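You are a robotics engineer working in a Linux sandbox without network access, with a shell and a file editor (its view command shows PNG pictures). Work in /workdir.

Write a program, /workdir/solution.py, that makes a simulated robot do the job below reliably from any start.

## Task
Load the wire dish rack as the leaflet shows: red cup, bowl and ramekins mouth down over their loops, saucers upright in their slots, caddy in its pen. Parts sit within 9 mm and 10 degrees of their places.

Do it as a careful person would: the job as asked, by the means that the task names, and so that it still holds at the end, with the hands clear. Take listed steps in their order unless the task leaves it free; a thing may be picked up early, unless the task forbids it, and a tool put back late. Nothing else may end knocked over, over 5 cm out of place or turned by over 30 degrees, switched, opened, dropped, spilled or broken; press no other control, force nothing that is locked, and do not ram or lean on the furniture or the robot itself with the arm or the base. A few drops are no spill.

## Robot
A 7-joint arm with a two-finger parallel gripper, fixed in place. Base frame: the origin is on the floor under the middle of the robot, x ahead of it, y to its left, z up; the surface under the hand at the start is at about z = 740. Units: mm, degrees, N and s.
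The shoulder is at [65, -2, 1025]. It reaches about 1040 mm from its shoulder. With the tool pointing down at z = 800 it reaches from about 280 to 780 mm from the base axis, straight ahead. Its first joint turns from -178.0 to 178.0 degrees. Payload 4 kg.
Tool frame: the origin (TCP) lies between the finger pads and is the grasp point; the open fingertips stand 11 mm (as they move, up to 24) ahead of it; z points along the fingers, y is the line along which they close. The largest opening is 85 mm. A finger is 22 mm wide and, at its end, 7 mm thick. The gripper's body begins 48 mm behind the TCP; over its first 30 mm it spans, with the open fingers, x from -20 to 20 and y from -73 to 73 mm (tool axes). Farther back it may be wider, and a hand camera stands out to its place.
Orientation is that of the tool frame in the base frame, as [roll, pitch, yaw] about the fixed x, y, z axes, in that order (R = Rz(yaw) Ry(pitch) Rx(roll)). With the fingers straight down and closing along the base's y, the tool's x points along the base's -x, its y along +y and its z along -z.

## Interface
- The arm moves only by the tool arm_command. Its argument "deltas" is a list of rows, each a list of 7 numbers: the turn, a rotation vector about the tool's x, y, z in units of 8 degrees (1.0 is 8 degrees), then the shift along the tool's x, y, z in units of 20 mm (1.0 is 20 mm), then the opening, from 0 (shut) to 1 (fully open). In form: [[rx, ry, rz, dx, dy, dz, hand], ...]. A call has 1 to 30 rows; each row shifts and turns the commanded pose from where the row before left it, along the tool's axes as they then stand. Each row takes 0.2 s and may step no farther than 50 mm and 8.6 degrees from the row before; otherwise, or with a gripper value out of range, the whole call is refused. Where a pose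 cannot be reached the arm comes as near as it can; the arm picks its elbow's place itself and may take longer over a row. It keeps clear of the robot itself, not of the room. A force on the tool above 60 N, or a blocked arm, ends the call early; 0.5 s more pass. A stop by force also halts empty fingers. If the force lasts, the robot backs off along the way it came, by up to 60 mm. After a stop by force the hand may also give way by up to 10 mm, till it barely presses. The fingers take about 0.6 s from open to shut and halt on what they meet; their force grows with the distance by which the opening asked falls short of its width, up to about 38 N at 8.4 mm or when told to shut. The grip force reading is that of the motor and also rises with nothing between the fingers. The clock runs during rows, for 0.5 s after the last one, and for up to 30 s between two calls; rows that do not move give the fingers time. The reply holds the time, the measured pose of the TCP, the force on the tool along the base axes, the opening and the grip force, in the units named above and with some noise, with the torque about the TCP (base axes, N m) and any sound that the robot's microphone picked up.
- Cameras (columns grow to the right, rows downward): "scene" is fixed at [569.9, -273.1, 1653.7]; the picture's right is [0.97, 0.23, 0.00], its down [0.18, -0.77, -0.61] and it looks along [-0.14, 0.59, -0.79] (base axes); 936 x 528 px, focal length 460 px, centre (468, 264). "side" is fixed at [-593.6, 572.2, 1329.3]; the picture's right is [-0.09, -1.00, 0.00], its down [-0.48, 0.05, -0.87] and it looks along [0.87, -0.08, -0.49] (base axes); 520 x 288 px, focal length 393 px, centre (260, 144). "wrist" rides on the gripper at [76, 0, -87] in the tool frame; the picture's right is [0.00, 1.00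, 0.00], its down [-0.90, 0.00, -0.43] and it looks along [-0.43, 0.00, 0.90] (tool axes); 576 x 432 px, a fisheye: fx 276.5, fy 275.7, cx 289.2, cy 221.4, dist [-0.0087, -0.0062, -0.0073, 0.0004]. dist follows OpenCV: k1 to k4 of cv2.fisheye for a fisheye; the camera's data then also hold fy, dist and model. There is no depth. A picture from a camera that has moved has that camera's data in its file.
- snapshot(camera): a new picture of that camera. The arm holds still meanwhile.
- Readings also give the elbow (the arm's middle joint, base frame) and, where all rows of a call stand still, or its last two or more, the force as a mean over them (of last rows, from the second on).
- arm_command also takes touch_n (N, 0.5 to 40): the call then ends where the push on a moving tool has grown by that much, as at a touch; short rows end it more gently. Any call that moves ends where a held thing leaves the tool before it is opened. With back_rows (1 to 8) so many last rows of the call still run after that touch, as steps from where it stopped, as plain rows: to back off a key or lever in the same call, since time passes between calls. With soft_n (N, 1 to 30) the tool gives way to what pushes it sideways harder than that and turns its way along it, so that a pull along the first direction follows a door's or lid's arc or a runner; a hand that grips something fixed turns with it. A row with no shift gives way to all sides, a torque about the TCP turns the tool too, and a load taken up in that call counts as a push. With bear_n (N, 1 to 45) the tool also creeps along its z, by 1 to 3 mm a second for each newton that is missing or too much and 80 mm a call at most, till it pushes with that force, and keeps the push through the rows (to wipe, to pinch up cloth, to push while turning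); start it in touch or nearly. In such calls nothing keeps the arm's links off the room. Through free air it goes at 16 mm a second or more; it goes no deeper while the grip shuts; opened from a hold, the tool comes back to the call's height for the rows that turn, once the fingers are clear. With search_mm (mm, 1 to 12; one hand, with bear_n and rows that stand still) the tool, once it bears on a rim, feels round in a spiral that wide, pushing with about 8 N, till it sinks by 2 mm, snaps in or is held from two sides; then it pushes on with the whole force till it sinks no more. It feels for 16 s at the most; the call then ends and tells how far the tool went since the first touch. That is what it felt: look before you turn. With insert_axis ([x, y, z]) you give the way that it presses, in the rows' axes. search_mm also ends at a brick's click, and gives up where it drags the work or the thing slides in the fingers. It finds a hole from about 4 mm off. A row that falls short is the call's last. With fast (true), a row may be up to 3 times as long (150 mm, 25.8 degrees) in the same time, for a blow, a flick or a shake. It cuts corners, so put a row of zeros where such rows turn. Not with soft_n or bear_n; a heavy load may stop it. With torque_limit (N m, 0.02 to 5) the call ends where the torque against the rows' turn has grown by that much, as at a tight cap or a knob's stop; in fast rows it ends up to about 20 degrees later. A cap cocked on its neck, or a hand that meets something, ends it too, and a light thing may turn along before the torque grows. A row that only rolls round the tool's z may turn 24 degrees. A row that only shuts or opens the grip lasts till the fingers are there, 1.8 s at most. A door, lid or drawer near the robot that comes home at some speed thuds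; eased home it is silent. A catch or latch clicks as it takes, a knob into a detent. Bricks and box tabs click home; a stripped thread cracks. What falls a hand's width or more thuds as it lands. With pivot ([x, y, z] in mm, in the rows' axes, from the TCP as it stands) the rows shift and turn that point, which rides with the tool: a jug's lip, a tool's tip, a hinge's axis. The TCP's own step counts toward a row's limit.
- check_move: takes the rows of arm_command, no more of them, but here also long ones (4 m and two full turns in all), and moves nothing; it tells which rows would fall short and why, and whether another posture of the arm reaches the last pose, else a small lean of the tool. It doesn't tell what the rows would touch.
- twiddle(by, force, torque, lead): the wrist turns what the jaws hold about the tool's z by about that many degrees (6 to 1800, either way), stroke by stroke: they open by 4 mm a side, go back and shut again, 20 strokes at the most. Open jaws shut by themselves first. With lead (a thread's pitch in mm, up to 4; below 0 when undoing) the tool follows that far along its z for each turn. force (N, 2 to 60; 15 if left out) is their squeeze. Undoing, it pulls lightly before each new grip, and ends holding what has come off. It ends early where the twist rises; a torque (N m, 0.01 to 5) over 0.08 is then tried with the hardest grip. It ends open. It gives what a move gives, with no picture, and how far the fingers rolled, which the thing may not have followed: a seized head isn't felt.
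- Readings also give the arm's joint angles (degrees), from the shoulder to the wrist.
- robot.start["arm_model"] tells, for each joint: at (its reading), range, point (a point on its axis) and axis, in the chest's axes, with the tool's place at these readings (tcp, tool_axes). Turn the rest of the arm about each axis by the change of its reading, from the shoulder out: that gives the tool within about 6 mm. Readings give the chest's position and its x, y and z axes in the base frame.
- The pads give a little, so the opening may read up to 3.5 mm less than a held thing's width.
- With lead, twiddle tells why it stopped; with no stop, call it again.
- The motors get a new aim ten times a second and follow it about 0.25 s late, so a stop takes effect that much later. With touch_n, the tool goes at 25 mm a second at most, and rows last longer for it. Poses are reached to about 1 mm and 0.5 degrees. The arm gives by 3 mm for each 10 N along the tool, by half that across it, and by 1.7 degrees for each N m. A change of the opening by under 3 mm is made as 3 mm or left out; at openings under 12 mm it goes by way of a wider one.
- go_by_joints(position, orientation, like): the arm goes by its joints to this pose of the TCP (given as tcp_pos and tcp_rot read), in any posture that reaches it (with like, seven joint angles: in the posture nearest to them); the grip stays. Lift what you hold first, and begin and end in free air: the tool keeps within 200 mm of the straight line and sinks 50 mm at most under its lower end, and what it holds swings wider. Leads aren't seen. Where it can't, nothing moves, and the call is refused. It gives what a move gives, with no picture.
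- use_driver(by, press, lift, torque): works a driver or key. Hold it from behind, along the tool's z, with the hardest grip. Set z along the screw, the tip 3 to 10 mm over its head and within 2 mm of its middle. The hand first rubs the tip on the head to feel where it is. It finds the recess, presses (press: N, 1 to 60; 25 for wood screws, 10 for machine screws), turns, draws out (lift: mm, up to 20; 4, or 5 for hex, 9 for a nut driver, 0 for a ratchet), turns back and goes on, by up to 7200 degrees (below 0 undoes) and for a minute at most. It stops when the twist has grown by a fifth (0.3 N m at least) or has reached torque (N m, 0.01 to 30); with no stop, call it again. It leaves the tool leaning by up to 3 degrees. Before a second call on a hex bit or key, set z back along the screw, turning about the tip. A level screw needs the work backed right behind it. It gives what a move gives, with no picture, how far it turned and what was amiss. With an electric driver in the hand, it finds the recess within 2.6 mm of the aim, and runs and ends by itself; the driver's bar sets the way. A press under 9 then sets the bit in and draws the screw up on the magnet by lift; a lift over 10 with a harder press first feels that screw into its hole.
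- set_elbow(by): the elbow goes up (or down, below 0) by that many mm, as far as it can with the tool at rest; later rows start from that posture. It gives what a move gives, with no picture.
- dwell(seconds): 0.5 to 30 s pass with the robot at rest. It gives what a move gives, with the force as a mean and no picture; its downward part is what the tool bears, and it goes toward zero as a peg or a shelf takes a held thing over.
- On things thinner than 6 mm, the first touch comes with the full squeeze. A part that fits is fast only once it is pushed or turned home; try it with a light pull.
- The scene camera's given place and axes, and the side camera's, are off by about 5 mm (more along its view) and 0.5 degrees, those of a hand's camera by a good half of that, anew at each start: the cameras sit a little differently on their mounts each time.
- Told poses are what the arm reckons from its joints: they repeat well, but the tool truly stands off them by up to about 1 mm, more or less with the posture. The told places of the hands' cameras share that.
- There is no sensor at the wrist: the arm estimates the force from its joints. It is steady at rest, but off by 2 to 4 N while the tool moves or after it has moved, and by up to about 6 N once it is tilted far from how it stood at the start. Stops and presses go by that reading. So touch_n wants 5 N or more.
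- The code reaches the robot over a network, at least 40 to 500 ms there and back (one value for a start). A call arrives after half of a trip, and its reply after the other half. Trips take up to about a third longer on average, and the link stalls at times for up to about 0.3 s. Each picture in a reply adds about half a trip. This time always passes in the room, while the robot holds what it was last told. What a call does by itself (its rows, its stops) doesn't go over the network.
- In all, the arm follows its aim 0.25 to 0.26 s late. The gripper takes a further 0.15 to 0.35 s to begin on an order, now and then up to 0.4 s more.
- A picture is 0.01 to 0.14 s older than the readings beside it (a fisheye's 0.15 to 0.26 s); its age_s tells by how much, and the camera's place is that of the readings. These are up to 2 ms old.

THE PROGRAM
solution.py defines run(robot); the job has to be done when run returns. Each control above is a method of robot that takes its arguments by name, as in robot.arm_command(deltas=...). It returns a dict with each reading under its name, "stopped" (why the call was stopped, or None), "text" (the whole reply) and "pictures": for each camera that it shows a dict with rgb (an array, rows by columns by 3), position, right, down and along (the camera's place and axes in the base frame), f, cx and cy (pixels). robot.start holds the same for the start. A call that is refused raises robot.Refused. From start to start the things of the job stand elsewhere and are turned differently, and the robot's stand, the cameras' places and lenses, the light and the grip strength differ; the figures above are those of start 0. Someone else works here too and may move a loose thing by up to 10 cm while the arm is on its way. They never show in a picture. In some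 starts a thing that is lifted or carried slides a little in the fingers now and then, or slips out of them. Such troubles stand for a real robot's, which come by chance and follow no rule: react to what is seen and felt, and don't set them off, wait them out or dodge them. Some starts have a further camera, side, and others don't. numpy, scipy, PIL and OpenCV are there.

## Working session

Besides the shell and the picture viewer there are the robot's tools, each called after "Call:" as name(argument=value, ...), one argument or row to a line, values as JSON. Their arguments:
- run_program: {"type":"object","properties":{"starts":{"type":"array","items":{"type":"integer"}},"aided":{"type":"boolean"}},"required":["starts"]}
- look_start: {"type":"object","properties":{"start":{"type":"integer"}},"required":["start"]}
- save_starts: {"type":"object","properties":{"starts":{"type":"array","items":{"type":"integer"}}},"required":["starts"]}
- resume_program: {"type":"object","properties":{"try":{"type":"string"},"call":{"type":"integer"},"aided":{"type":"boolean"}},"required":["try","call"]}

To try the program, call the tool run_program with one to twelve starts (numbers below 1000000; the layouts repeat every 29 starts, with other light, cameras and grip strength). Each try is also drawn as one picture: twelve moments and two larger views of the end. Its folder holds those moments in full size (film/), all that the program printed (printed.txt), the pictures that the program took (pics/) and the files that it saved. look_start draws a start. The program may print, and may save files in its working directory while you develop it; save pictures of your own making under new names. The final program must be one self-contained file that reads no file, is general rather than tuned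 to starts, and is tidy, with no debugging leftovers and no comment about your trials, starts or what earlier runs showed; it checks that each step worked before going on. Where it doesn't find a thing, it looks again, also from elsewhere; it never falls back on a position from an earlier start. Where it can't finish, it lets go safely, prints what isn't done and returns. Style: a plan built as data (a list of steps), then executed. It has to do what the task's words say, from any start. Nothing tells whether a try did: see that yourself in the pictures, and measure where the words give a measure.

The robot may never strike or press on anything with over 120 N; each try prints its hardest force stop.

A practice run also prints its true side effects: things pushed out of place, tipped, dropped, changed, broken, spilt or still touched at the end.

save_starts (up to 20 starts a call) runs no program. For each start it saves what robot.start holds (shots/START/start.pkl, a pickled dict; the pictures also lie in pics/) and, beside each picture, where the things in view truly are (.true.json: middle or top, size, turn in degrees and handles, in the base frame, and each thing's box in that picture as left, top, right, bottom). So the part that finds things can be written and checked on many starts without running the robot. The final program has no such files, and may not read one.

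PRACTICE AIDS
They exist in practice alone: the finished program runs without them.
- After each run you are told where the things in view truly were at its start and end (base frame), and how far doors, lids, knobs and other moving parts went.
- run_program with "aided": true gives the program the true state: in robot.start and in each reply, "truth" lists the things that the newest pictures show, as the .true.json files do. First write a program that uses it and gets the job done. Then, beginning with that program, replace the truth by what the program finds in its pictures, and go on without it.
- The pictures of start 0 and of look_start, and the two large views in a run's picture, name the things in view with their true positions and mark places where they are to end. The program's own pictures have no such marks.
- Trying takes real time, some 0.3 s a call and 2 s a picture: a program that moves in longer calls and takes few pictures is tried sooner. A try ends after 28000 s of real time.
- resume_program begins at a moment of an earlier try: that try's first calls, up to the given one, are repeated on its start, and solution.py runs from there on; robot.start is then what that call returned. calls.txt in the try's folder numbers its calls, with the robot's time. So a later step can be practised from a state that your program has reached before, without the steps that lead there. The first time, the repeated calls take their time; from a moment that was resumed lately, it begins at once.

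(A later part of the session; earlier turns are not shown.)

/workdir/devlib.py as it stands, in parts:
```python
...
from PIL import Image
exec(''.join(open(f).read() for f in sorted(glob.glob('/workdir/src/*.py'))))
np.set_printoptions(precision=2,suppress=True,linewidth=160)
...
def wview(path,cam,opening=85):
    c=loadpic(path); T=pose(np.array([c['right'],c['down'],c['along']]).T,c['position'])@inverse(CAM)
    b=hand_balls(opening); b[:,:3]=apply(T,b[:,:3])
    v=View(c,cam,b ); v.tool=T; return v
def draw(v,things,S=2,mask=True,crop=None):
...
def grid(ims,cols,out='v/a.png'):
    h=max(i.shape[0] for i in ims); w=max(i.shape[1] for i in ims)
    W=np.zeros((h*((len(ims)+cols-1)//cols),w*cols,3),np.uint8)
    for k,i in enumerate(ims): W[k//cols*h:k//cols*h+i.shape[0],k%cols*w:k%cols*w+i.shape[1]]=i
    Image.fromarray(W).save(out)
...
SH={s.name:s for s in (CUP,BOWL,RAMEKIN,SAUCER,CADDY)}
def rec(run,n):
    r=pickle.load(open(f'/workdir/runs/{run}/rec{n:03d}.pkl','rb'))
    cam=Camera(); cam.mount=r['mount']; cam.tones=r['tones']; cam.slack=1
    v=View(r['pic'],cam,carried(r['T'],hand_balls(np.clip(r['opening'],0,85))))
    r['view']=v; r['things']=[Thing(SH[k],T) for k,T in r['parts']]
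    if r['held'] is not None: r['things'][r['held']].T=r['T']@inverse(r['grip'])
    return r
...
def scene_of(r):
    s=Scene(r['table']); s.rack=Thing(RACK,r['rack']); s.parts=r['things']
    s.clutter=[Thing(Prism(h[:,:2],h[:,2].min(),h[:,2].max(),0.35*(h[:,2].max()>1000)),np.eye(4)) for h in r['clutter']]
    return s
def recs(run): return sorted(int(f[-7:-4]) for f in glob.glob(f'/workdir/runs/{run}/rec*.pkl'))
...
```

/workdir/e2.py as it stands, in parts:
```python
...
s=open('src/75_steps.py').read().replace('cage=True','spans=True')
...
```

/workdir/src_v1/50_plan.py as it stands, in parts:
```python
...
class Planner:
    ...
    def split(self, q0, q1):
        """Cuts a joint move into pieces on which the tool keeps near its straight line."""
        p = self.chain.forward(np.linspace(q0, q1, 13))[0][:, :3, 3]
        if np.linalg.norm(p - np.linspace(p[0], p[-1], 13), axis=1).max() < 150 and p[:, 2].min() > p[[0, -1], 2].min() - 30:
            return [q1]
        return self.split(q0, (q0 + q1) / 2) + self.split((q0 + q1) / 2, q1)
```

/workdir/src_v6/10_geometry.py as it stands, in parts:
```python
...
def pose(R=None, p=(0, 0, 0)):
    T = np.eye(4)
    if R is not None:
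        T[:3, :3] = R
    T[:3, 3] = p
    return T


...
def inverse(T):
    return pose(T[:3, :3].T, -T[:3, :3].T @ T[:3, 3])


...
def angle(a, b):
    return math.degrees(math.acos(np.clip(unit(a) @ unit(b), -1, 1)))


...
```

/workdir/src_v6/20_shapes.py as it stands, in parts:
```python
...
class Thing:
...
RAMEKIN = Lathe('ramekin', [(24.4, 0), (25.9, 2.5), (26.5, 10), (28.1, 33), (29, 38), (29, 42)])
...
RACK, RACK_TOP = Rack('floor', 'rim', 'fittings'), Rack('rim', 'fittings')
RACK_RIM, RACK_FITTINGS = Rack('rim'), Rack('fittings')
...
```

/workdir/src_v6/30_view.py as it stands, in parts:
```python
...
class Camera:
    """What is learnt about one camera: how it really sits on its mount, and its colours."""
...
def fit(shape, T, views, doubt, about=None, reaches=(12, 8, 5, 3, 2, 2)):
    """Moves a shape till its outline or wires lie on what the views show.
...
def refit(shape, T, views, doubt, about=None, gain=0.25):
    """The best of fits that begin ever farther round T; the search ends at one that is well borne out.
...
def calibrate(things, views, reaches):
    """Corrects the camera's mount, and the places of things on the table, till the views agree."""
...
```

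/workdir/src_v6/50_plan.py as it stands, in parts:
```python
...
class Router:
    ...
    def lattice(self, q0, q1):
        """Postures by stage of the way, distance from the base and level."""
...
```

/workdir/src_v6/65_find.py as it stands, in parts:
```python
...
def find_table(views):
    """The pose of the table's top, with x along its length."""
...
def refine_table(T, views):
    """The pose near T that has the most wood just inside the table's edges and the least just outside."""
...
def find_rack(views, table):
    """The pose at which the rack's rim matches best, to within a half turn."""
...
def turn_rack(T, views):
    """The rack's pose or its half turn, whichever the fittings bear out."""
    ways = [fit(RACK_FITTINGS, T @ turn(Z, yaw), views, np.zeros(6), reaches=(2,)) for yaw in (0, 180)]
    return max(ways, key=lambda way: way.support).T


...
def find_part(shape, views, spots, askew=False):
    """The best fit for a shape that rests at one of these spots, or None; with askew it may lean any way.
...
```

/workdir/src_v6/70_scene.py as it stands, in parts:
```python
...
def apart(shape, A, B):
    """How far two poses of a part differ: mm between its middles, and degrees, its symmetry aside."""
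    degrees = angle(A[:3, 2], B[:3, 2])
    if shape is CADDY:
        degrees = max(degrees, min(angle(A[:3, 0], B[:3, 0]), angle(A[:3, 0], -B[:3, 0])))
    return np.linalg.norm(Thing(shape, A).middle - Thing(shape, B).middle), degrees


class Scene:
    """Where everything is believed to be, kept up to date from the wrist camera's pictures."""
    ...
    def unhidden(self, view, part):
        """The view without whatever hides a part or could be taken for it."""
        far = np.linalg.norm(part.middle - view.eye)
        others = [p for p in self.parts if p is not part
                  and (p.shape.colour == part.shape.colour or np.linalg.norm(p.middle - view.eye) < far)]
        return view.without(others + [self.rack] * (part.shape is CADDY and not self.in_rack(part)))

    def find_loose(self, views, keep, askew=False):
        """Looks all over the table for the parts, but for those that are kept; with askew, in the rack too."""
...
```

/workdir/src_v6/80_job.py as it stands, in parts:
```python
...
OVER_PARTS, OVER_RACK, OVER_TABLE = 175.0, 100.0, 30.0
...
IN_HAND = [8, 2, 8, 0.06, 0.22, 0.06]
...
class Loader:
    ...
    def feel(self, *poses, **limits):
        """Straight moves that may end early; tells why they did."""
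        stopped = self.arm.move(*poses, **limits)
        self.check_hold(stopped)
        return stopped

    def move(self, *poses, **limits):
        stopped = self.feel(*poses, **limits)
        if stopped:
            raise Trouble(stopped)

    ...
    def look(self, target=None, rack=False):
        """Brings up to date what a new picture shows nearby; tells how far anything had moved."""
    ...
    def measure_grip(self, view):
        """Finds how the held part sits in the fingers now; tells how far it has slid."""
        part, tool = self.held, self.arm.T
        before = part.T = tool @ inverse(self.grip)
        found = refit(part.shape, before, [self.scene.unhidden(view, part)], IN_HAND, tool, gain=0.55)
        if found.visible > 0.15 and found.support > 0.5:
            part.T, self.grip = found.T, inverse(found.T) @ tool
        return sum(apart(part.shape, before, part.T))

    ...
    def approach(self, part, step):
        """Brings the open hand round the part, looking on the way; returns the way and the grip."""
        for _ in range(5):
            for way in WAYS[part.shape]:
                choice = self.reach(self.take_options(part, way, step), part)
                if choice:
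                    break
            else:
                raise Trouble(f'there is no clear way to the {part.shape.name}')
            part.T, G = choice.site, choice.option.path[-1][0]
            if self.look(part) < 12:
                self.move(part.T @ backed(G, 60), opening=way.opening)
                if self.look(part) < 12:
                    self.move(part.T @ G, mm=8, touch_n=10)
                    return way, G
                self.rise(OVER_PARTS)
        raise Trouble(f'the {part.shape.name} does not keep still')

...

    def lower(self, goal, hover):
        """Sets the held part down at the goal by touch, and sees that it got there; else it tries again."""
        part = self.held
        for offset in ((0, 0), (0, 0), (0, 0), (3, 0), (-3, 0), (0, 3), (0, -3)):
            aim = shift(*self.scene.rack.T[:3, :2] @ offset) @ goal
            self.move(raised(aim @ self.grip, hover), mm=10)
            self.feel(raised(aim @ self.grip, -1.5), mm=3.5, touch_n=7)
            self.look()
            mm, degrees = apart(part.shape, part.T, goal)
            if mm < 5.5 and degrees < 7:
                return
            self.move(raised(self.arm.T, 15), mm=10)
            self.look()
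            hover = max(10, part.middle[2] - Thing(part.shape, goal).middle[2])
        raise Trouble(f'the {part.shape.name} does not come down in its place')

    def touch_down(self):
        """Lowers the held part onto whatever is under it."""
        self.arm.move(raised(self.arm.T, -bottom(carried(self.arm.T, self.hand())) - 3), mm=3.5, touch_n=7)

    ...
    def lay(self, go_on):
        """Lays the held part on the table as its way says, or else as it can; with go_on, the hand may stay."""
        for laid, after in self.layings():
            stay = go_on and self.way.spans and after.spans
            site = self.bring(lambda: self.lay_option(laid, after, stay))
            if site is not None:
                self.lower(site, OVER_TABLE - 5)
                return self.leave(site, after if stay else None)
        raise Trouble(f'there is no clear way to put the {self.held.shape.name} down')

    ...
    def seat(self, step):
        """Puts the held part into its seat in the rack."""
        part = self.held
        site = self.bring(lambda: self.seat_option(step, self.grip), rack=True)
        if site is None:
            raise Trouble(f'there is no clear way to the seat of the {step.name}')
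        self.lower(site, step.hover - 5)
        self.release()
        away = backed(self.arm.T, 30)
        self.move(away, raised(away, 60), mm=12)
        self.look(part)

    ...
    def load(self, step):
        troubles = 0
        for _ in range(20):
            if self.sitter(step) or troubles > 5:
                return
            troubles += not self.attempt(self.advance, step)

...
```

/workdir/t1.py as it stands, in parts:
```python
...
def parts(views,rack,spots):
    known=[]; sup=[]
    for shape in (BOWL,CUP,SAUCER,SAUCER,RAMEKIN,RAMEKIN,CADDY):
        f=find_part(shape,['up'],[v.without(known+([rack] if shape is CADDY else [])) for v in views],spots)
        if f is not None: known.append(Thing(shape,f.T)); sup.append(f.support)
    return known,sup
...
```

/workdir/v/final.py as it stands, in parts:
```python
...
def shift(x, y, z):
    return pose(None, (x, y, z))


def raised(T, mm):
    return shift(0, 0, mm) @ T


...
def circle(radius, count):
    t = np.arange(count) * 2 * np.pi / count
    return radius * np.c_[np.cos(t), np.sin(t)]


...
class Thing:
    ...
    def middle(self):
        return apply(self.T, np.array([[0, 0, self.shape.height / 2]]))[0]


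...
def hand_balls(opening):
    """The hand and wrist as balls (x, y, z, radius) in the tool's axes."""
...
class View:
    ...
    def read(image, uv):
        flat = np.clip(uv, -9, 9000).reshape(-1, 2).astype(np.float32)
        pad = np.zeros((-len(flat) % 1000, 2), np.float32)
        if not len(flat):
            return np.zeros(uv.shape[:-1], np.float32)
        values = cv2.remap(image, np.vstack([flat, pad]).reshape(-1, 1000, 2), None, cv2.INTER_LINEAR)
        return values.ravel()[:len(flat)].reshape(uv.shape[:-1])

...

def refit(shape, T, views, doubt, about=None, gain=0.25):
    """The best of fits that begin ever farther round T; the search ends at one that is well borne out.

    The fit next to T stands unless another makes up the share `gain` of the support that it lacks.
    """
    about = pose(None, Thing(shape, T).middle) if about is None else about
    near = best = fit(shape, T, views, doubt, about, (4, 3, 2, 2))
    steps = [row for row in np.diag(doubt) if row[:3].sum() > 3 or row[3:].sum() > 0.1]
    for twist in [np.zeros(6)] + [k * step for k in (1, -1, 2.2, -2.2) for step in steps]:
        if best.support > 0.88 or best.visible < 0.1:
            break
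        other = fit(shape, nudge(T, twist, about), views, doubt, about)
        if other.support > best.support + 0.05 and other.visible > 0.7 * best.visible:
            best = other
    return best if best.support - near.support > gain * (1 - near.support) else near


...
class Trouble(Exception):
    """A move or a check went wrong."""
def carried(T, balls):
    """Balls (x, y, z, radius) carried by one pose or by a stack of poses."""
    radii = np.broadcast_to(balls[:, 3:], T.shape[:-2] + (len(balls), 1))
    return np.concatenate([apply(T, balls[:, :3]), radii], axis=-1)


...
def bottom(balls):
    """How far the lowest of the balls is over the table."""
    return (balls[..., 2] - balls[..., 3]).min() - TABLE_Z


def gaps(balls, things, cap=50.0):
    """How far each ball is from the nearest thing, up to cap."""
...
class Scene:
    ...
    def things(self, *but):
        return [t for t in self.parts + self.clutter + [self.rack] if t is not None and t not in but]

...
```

View /workdir/v/b.png

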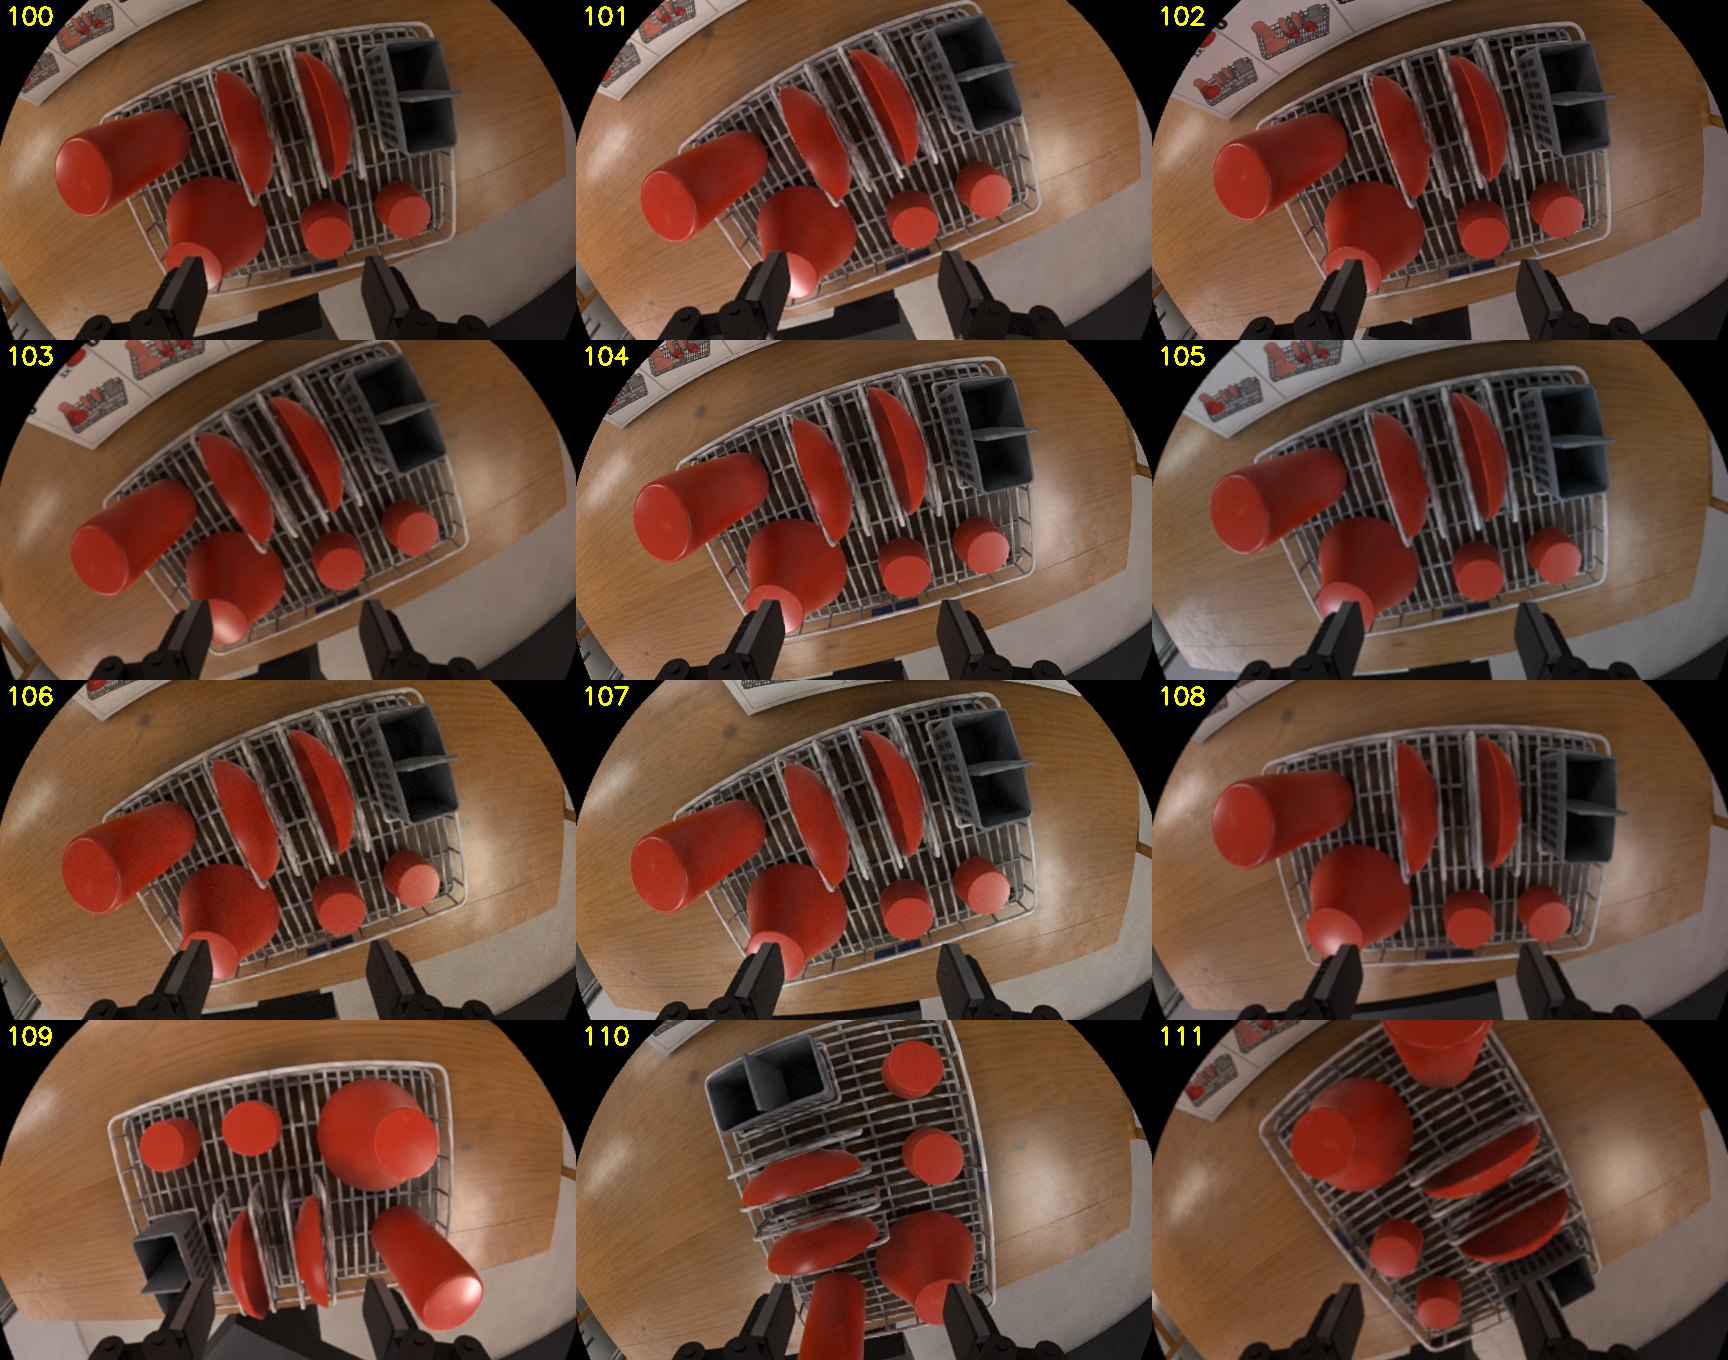

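```bash
cd /workdir; cat > t36.py <<'E'
import sys,glob,numpy as np,cv2,json
from PIL import Image
def snaps(run):
    calls=[int(l.split()[0]) for l in open(f'runs/{run}/calls.txt') if 'snapshot' in l]
    F=sorted(glob.glob(f'runs/{run}/pics/*.png'),key=lambda p:int(p.split('/')[-1].split('_')[0]))
    return dict(zip(calls[::-1],F[::-1]))
if __name__=='__main__':
    ims=[]
    for a in sys.argv[1:]:
        run,lo,hi=a.split(':'); S=snaps(run)
        for n in sorted(S):
            if int(lo)<=n<=int(hi):
                im=np.array(Image.open(S[n]).convert('RGB'))[120:432,110:470].copy(); cv2.putText(im,f'{run[9:]} {n}',(5,24),0,.7,(255,255,0),2); ims.append(im)
                print(n,S[n][-14:],np.round(json.load(open(S[n].replace('.png','.json')))['position']))
    while len(ims)%5: ims.append(ims[0]*0)
    Image.fromarray(np.vstack([np.hstack(ims[k:k+5]) for k in range(0,len(ims),5)])).save('v/b.png')
E
python t36.py 015_start110:305:334 015_start108:258:286 | head -30
```

```text
306 /348_wrist.png [331. 318. 926.]
308 /350_wrist.png [354. 280. 885.]
311 /354_wrist.png [353. 280. 915.]
316 /359_wrist.png [437. 156. 829.]
319 /362_wrist.png [436. 151. 815.]
321 /364_wrist.png [437. 151. 830.]
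324 /367_wrist.png [422. 146. 838.]
326 /369_wrist.png [423. 145. 852.]
329 /372_wrist.png [411. 136. 824.]
331 /374_wrist.png [411. 136. 839.]
334 /378_wrist.png [411. 134. 822.]
258 /298_wrist.png [306. 254. 886.]
261 /301_wrist.png [306. 254. 915.]
266 /306_wrist.png [264. 350. 829.]
269 /309_wrist.png [264. 351. 802.]
271 /311_wrist.png [265. 350. 816.]
274 /314_wrist.png [265. 347. 750.]
276 /317_wrist.png [266. 348. 763.]
279 /320_wrist.png [268. 349. 751.]
281 /322_wrist.png [268. 350. 765.]
284 /325_wrist.png [268. 348. 751.]
286 /327_wrist.png [267. 347. 765.]
```

View /workdir/v/b.png

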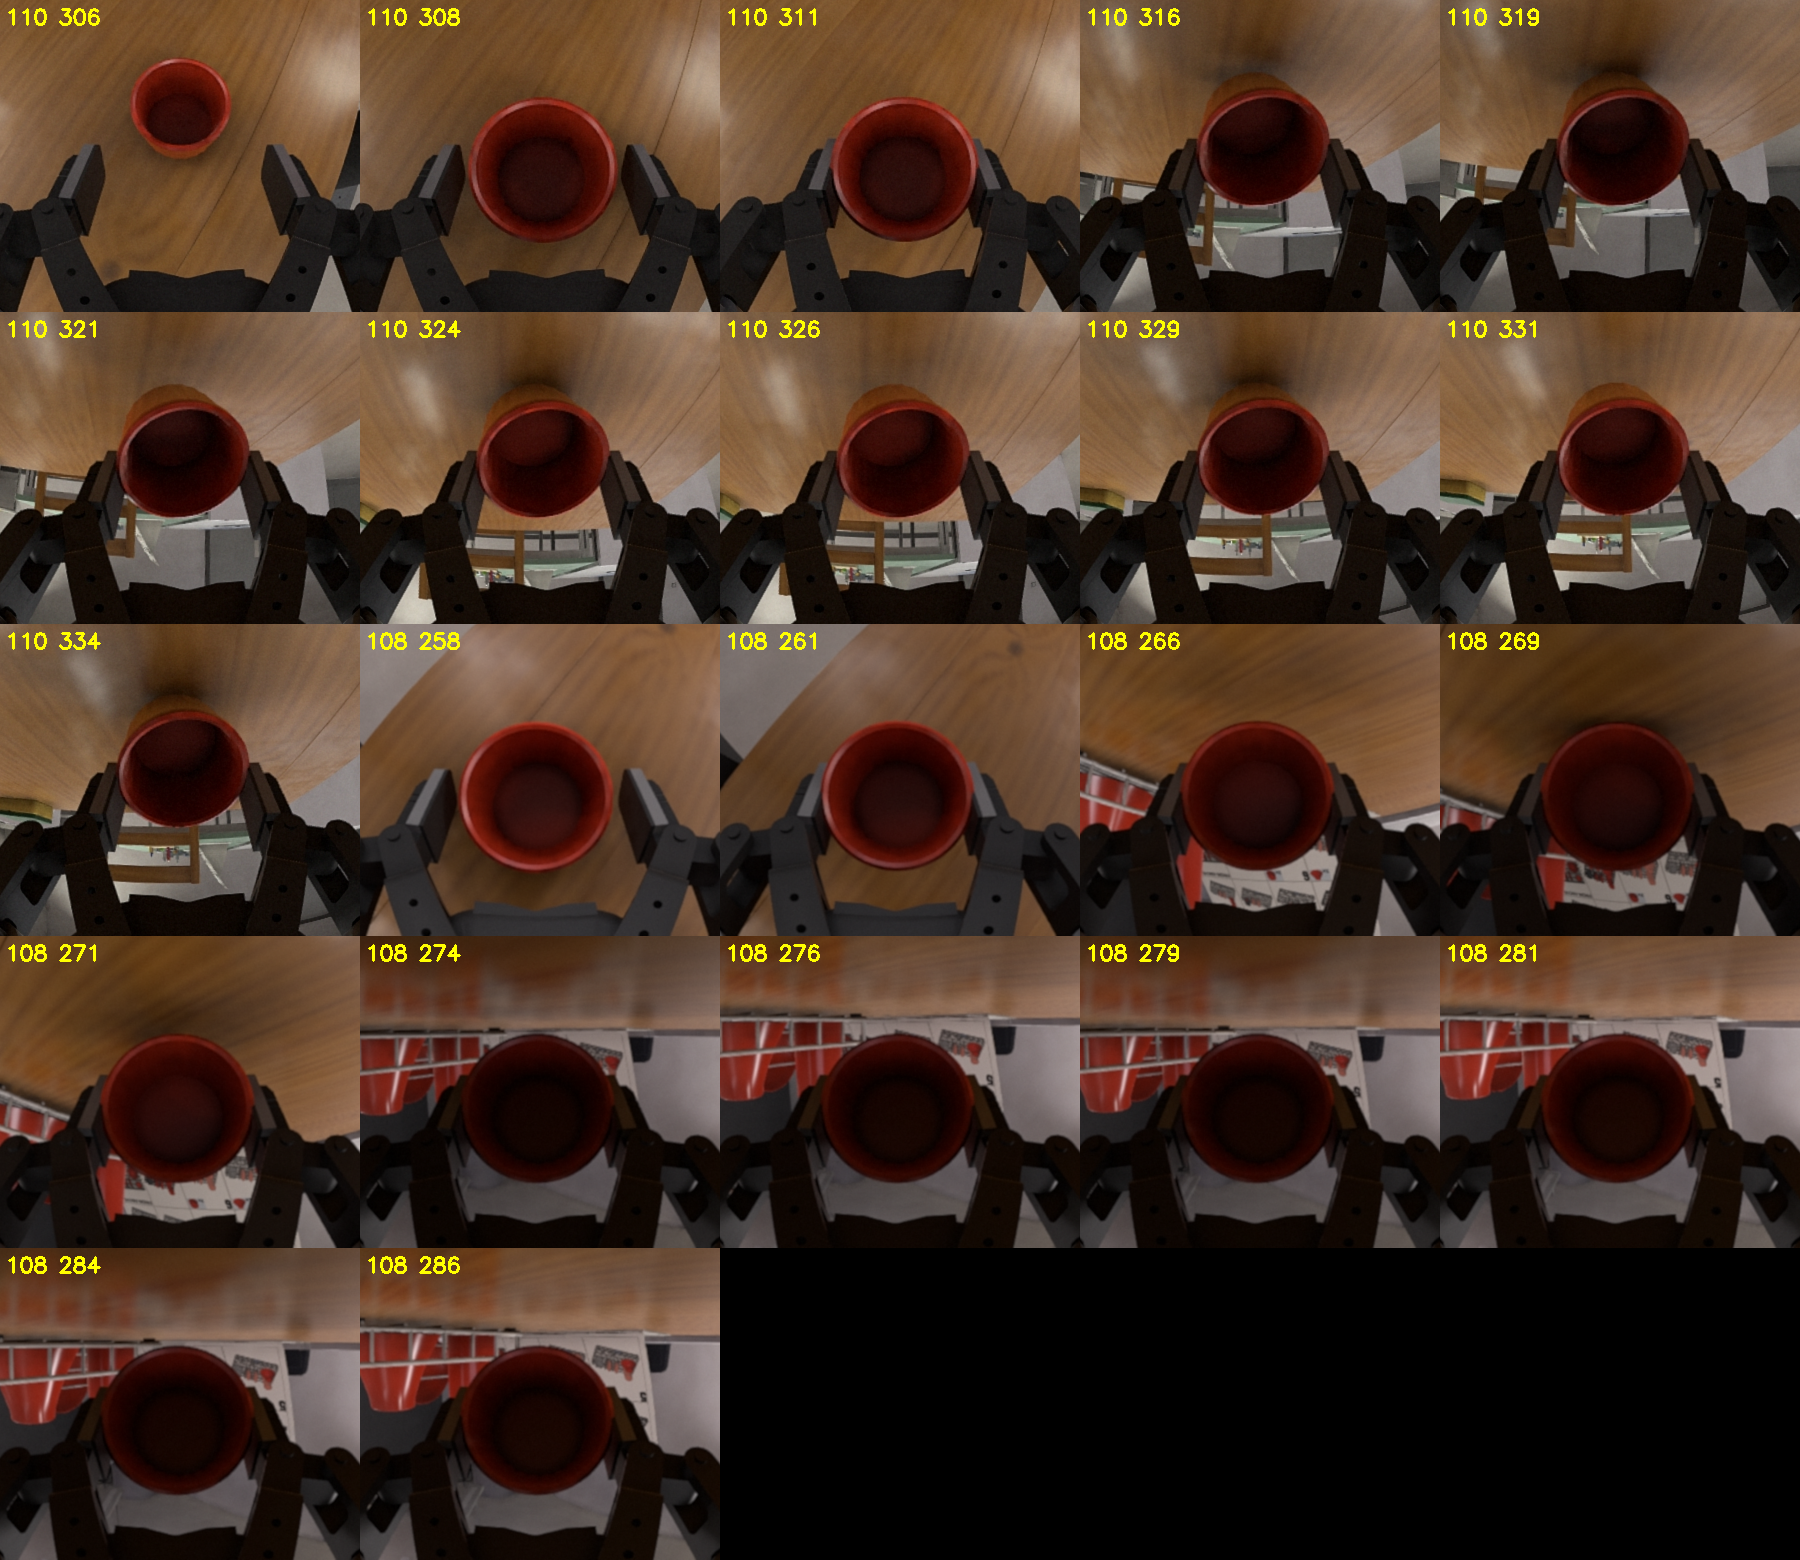

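```bash
cd /workdir; cat > t37.py <<'E'
from devlib import *
from t36 import snaps
def setup(run):
    S=snaps(run); cam=Camera(); N=[n for n in sorted(S) if 'wrist' in S[n]][:7]
    V=[wview(S[n],cam) for n in N]; views,close=V[:4],V[4:]
    scene=Scene(refine_table(find_table(views),views)); scene.rack=Thing(RACK,find_rack(views,scene.table)); scene.find_loose(views,[])
    both,rim=V,Thing(RACK_RIM,scene.rack.T)
    calibrate(scene.parts, both, (14, 10, 7, 5)); calibrate(scene.parts + [rim], both, (10, 8, 6, 4, 3))
    scene.rack.T = turn_rack(rim.T, both); calibrate(scene.parts + [scene.rack], both, (4, 3, 2, 2)); cam.slack=1
    return S,cam
if __name__=='__main__':
    ims=[]
    for run,n0,ns in (('015_start108',258,(261,266,269,271,274,276,279)),('015_start110',308,(311,316,319,321,324,326,329))):
        S,cam=setup(run); v=wview(S[n0],cam,76)
        T=find_part(RAMEKIN,[v],lattice((60,60),6).reshape(-1,3)+[*v.tool[:2,3],740]).T
        T=pose(None,T[:3,3]); G=inverse(T)@v.tool; G0=G
        for n in ns:
            v=wview(S[n],cam,56); before=v.tool@inverse(G)
            near=fit(RAMEKIN,before,[v],IN_HAND,v.tool,(4,3,2,2))
            f=refit(RAMEKIN,before,[v],IN_HAND,v.tool,gain=.55)
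            if f.visible>.15 and f.support>.5: G=inverse(f.T)@v.tool
            print(run,n,f'near {near.support:.2f} %.1f %.1f'%apart(RAMEKIN,before,near.T),f'best {f.support:.2f} {f.visible:.2f} %.1f %.1f'%apart(RAMEKIN,before,f.T),'total %.1f %.1f'%apart(RAMEKIN,inverse(G),inverse(G0)),(G[:3,:3].T@Z).round(2))
            im=draw(v,[(RAMEKIN,v.tool@inverse(G))],2,False,(190,170,390,390)); cv2.putText(im,str(n),(5,24),0,.7,(255,255,0),2); ims.append((255*(im/255.)**.6).astype(np.uint8))
    grid(ims,5)
E
python t37.py | cut -c1-170
```

```text
015_start108 261 near 1.00 1.2 0.7 best 1.00 0.66 1.2 0.7 total 1.2 0.7 [ 0.75 -0.01 -0.66]
015_start108 266 near 0.87 1.1 3.2 best 0.87 0.66 1.1 3.2 total 0.9 3.8 [ 0.78 -0.03 -0.62]
015_start108 269 near 0.82 0.4 1.0 best 0.82 0.66 0.4 1.0 total 1.1 4.7 [ 0.79 -0.04 -0.61]
015_start108 271 near 0.84 0.6 1.3 best 0.84 0.66 0.6 1.3 total 1.3 3.6 [ 0.78 -0.04 -0.63]
015_start108 274 near 0.90 1.7 3.9 best 0.90 0.67 1.7 3.9 total 2.6 2.9 [ 0.73 -0.05 -0.68]
015_start108 276 near 0.89 0.3 1.1 best 0.89 0.66 0.3 1.1 total 2.8 3.9 [ 0.72 -0.06 -0.69]
015_start108 279 near 0.82 0.3 1.0 best 0.93 0.76 7.6 15.8 total 5.2 13.9 [ 0.88 -0.03 -0.47]
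015_start110 311 near 1.00 0.8 2.1 best 1.00 0.64 0.8 2.1 total 0.8 2.1 [ 0.76  0.03 -0.65]
015_start110 316 near 0.56 5.4 4.9 best 0.56 0.67 5.4 4.9 total 6.0 3.9 [ 0.7   0.03 -0.72]
015_start110 319 near 0.51 0.5 2.4 best 0.51 0.71 0.5 2.4 total 6.2 6.2 [ 0.67  0.02 -0.75]
015_start110 321 near 0.51 0.7 1.0 best 0.51 0.71 0.7 1.0 total 6.8 7.2 [ 0.65  0.02 -0.76]
015_start110 324 near 0.54 0.5 2.9 best 0.54 0.71 0.5 2.9 total 7.1 10.0 [ 0.61  0.02 -0.79]
015_start110 326 near 0.54 1.1 1.6 best 0.86 0.81 17.8 12.8 total 22.8 3.1 [ 0.77 -0.03 -0.64]
015_start110 329 near 0.65 3.7 5.7 best 0.86 0.82 2.2 1.3 total 24.0 4.1 [ 0.77 -0.05 -0.64]
```

View /workdir/v/a.png

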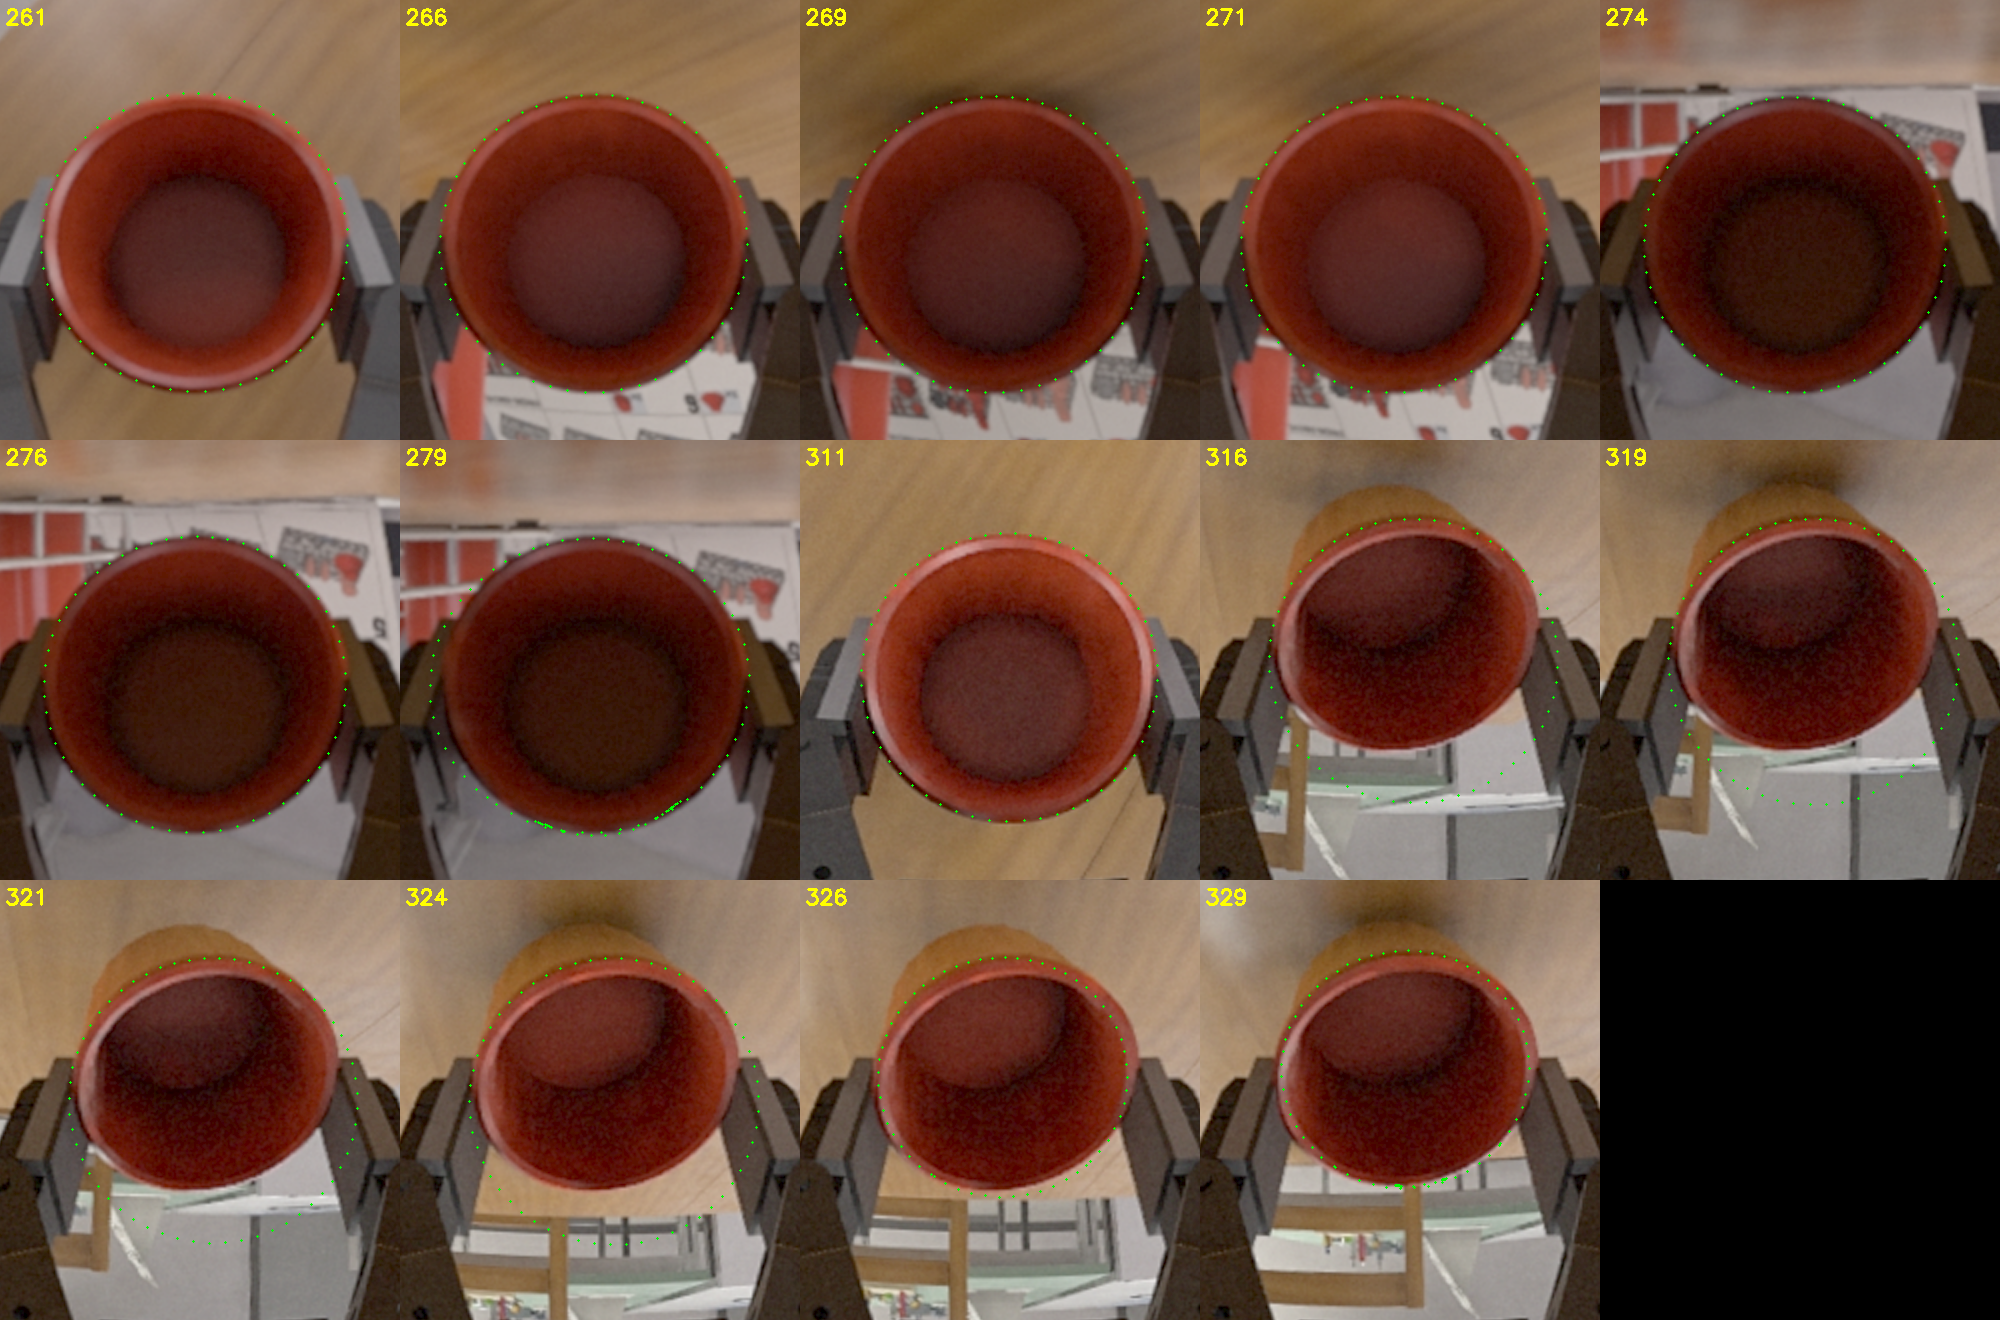

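```bash
cd /workdir; cat > t38.py <<'E'
from devlib import *
runs=sorted(os.path.basename(d) for d in glob.glob('runs/01[0-4]_start*')+glob.glob('runs/009_start*'))[int(sys.argv[1])::2]
tot=0
for run in runs:
  for n in recs(run):
    r=pickle.load(open(f'runs/{run}/rec{n:03d}.pkl','rb'))
    if r['held'] is None or r['cam']!='wrist' or not r['truth']: continue
    r=rec(run,n); s=scene_of(r); p=s.parts[r['held']]; v=s.unhidden(r['view'],p); tot+=1
    near=fit(p.shape,p.T,[v],IN_HAND,r['T'],(4,3,2,2))
    if near.support>.88 or near.support<.6: continue
    f=refit(p.shape,p.T,[v],IN_HAND,r['T'],gain=.55)
    if abs(f.T-near.T).max()<1e-6: continue
    c=[t for t in r['truth'] if t['name'].endswith(p.shape.name)]
    if not c: continue
    t=min(c,key=lambda t:np.linalg.norm(p.middle-t['centre']))
    e=lambda F:'%.1f/%.0f'%(np.linalg.norm(Thing(p.shape,F.T).middle-t['centre']),abs(angle(F.T[:3,2],Z)-t.get('tilt',0)))
    print(run[:3],run[9:],n,p.shape.name[:3],f'{near.support:.2f} {e(near)} -> {f.support:.2f} {e(f)}',flush=True)
print('total',tot)
E
(OMP_NUM_THREADS=1 timeout 570 python t38.py 0 > o1.txt 2>&1 & OMP_NUM_THREADS=1 timeout 570 python t38.py 1 > o2.txt 2>&1; wait); cat o1.txt o2.txt | sort -k5,5 | cut -c1-100 | head -70
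```

```text
                  ~~~~^^^^^^^^^^^^^^^^^^^^^^^^^^^^^^^^^^^
    r=pickle.load(open(f'runs/{run}/rec{n:03d}.pkl','rb'))
total 1425
010 40 125 cup 0.62 25.1/1 -> 0.99 16.0/0
010 40 127 cup 0.65 10.2/1 -> 1.00 1.4/0
011 86 210 bow 0.67 1.7/1 -> 0.92 1.0/1
009 24 178 bow 0.70 1.6/1 -> 0.89 1.5/1
009 15 255 ram 0.72 1.8/0 -> 0.98 2.0/2
010 45 250 ram 0.80 0.5/0 -> 0.98 0.5/1
009 24 111 cup 0.81 1.8/0 -> 0.94 2.5/1
013 86 302 ram 0.82 1.0/1 -> 0.93 5.3/11
010 43 280 ram 0.84 1.3/0 -> 0.94 1.7/3
010 45 253 ram 0.84 0.8/1 -> 0.98 1.3/1
  File "/workdir/t38.py", line 6, in <module>
Traceback (most recent call last):
FileNotFoundError: [Errno 2] No such file or directory: 'runs/011_start67/rec001.pkl'
```

```bash
cd /workdir; cp solution.py v/solution_015.py; python - <<'E'
import glob
def sub(old,new):
    hits=[f for f in glob.glob('src/*.py') if old in open(f).read()]
    assert len(hits)==1 and open(hits[0]).read().count(old)==1,(old,hits)
    s=open(hits[0]).read(); open(hits[0],'w').write(s.replace(old,new))
sub("def refit(shape, T, views, doubt, about=None, gain=0.25):","def refit(shape, T, views, doubt, about=None, enough=0.88, gain=0.25):")
sub("""    The fit next to T stands unless another makes up the share `gain` of the support that it lacks.
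""","""    The fit next to T stands if its support is `enough`, or if no other makes up the share `gain` of what it lacks.
""")
sub("""    near = best = fit(shape, T, views, doubt, about, (4, 3, 2, 2))
""","""    near = best = fit(shape, T, views, doubt, about, (4, 3, 2, 2))
    if near.support > enough:
        return near
""")
sub("IN_HAND, tool, gain=0.55)","IN_HAND, tool, enough=0.72, gain=0.55)")
s=open('src/80_job.py').read(); a=s.index("    def lower(self"); b=s.index("    def touch_down(")
sub(s[a:b],'''    def clears(self, T):
        """Whether the hand, at this pose, keeps off the table and off what it does not hold."""
        balls = carried(T, hand_balls(np.clip(self.arm.opening, 0, 85)))
        return bottom(balls) > 0 and gaps(balls, self.scene.things(self.held)).min() > -2

    def lower(self, goal, hover, offsets=()):
        """Sets the held part down by touch, at the goal and then beside it; tells whether it was seen to get there."""
        part = self.held
        for offset in [(0, 0)] * 3 + list(offsets):
            aim = shift(*self.scene.rack.T[:3, :2] @ offset) @ goal
            self.move(raised(aim @ self.grip, hover), mm=10)
            self.feel(raised(aim @ self.grip, -1.5), mm=3.5, touch_n=7)
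            self.look()
            mm, degrees = apart(part.shape, part.T, goal)
            if mm < 5.5 and degrees < 7:
                return True
            self.move(raised(self.arm.T, 15), mm=10)
            self.look()
            if not self.clears(goal @ self.grip):
                break
            hover = max(10, part.middle[2] - Thing(part.shape, goal).middle[2])
        return False

''')
sub("""        self.look(part)
        if way:
            self.around""","""        if self.look(part) < 25 and way:
            self.around""")
sub("""                self.lower(site, OVER_TABLE - 5)
""","""                if not self.lower(site, OVER_TABLE - 5):
                    self.touch_down()
""")
sub("""        self.lower(site, step.hover - 5)
""","""        if not self.lower(site, step.hover - 5, circle(3, 4)):
            raise Trouble(f'the {step.name} does not come down in its seat')
""")
E
cat src/*.py > v/final.py; awk 'length>120' v/final.py | wc -l; python dry.py 9 23 | cut -c1-200
cat > t39.py <<'E'
# would the clearance check have stopped lowerings that went well?
from devlib import *
import re
lo=[]
for d in sorted(glob.glob('runs/01[34]_start*')):
    run=os.path.basename(d); R=recs(run)
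    for n in [int(m) for m in re.findall(r'\[(\d+) \d+s\] release',open(d+'/log.txt').read())]:
        if n not in R: continue
        r=pickle.load(open(f'{d}/rec{n:03d}.pkl','rb'))
        if r['held'] is None: continue
        r['things']=[Thing(SH[k],T) for k,T in r['parts']]; s=scene_of(r); p=s.parts[r['held']]
        b=carried(r['T'],hand_balls(np.clip(r['opening'],0,85))); lo.append((round(min(bottom(b),gaps(b,s.things(p)).min()),1),p.shape.name,run[9:],n))
print(len(lo),sorted(lo)[:8])
E
python t39.py; sed -i 's/for n in recs(run):/for n in (recs(run) if run!="011_start67" else []):/' t38.py; OMP_NUM_THREADS=1 timeout 500 python - <<'E' | head -30
import sys; sys.argv=['x','0']
s=open('t38.py').read().replace('gain=.55','gain=.55').replace("[int(sys.argv[1])::2]","[28::2]")
exec(s)
E
```

```text
0
9 |sau 2 1^11 |sau 1 1^11 |cad 0 1^16 |cup 0 4^6 1^3 1^11 |bow 0 10^3 3 2^3 0^8 |ram 1 4^3 1^3 1^13 |ram 1 1^3 1^3 0^13 room 11 gap 13 edge 36 calls 69 travel 2100 t 12 slow 0.9
23 |sau 6 6^11 |sau 8 8^11 |cad 1 0^8 |cup 1 2^3 1^3 2^11 |bow 1 2^3 1 1^5 0^16 |ram 1 1^3 1^3 1^13 |ram 0 1^3 1^3 1^10 room 7 gap 9 edge 83 calls 71 travel 2538 t 10 slow 0.6
270 [(np.float64(5.4), 'ramekin', '82', 291), (np.float64(5.4), 'ramekin', '87', 307), (np.float64(5.7), 'ramekin', '76', 318), (np.float64(6.0), 'ramekin', '96', 306), (np.float64(6.3), 'ramekin', '70', 359), (np.float64(6.5), 'ramekin', '80', 297), (np.float64(6.7), 'ramekin', '65', 399), (np.float64(6.7), 'ramekin', '93', 318)]
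011 83 358 ram 0.67 6.0/2 -> 1.00 2.8/0
012 65 569 cad 0.81 5.6/6 -> 0.92 0.7/2
012 65 571 cad 0.80 5.3/6 -> 0.93 0.8/2
012 65 581 cad 0.81 5.3/7 -> 0.92 1.2/2
012 65 586 cad 0.82 5.1/7 -> 0.93 0.9/2
012 65 596 cad 0.82 5.0/7 -> 0.93 0.8/2
012 65 600 cad 0.83 4.9/6 -> 0.93 0.8/1
012 65 603 cad 0.82 5.5/6 -> 0.93 0.8/1
012 65 605 cad 0.84 4.7/6 -> 0.93 1.2/1
012 65 610 cad 0.86 4.7/6 -> 0.94 0.6/1
012 65 613 cad 0.84 5.1/6 -> 0.94 0.6/1
012 65 615 cad 0.86 4.7/6 -> 0.94 0.9/1
013 82 42 sau 0.75 2.6/0 -> 0.89 1.3/1
014 94 311 ram 0.84 1.6/1 -> 0.93 2.5/2
total 734
```

```bash
cd /workdir; python - <<'E'
p='src/80_job.py'; s=open(p).read()
old="""        found = refit(part.shape, before, [self.scene.unhidden(view, part)], IN_HAND, tool, enough=0.72, gain=0.55)
"""
new="""        enough = 0.72 if part.shape is RAMEKIN else 0.88  # seen into its mouth, a ramekin fits at several tilts
        found = refit(part.shape, before, [self.scene.unhidden(view, part)], IN_HAND, tool, enough, gain=0.55)
"""
assert old in s; open(p,'w').write(s.replace(old,new))
E
cat src/*.py > solution.py; cp -r src src_v7; python -c "import solution"; rm -rf __pycache__; awk 'length>120' solution.py | wc -l; diff v/solution_015.py solution.py | head -90
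```

```text
0
555c555
< def refit(shape, T, views, doubt, about=None, gain=0.25):
---
> def refit(shape, T, views, doubt, about=None, enough=0.88, gain=0.25):
558c558
<     The fit next to T stands unless another makes up the share `gain` of the support that it lacks.
---
>     The fit next to T stands if its support is `enough`, or if no other makes up the share `gain` of what it lacks.
561a562,563
>     if near.support > enough:
>         return near
1500c1502,1503
<         found = refit(part.shape, before, [self.scene.unhidden(view, part)], IN_HAND, tool, gain=0.55)
---
>         enough = 0.72 if part.shape is RAMEKIN else 0.88  # seen into its mouth, a ramekin fits at several tilts
>         found = refit(part.shape, before, [self.scene.unhidden(view, part)], IN_HAND, tool, enough, gain=0.55)
1579,1580c1582,1588
<     def lower(self, goal, hover):
<         """Sets the held part down at the goal by touch, and sees that it got there; else it tries again."""
---
>     def clears(self, T):
>         """Whether the hand, at this pose, keeps off the table and off what it does not hold."""
>         balls = carried(T, hand_balls(np.clip(self.arm.opening, 0, 85)))
>         return bottom(balls) > 0 and gaps(balls, self.scene.things(self.held)).min() > -2
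> 
>     def lower(self, goal, hover, offsets=()):
>         """Sets the held part down by touch, at the goal and then beside it; tells whether it was seen to get there."""
1582c1590
<         for offset in ((0, 0), (0, 0), (0, 0), (3, 0), (-3, 0), (0, 3), (0, -3)):
---
>         for offset in [(0, 0)] * 3 + list(offsets):
1589c1597
<                 return
---
>                 return True
1591a1600,1601
>             if not self.clears(goal @ self.grip):
>                 break
1593c1603
<         raise Trouble(f'the {part.shape.name} does not come down in its place')
---
>         return False
1608,1609c1618
<         self.look(part)
<         if way:
---
>         if self.look(part) < 25 and way:
1653c1662,1663
<                 self.lower(site, OVER_TABLE - 5)
---
>                 if not self.lower(site, OVER_TABLE - 5):
>                     self.touch_down()
1668c1678,1679
<         self.lower(site, step.hover - 5)
---
>         if not self.lower(site, step.hover - 5, circle(3, 4)):
>             raise Trouble(f'the {step.name} does not come down in its seat')
```

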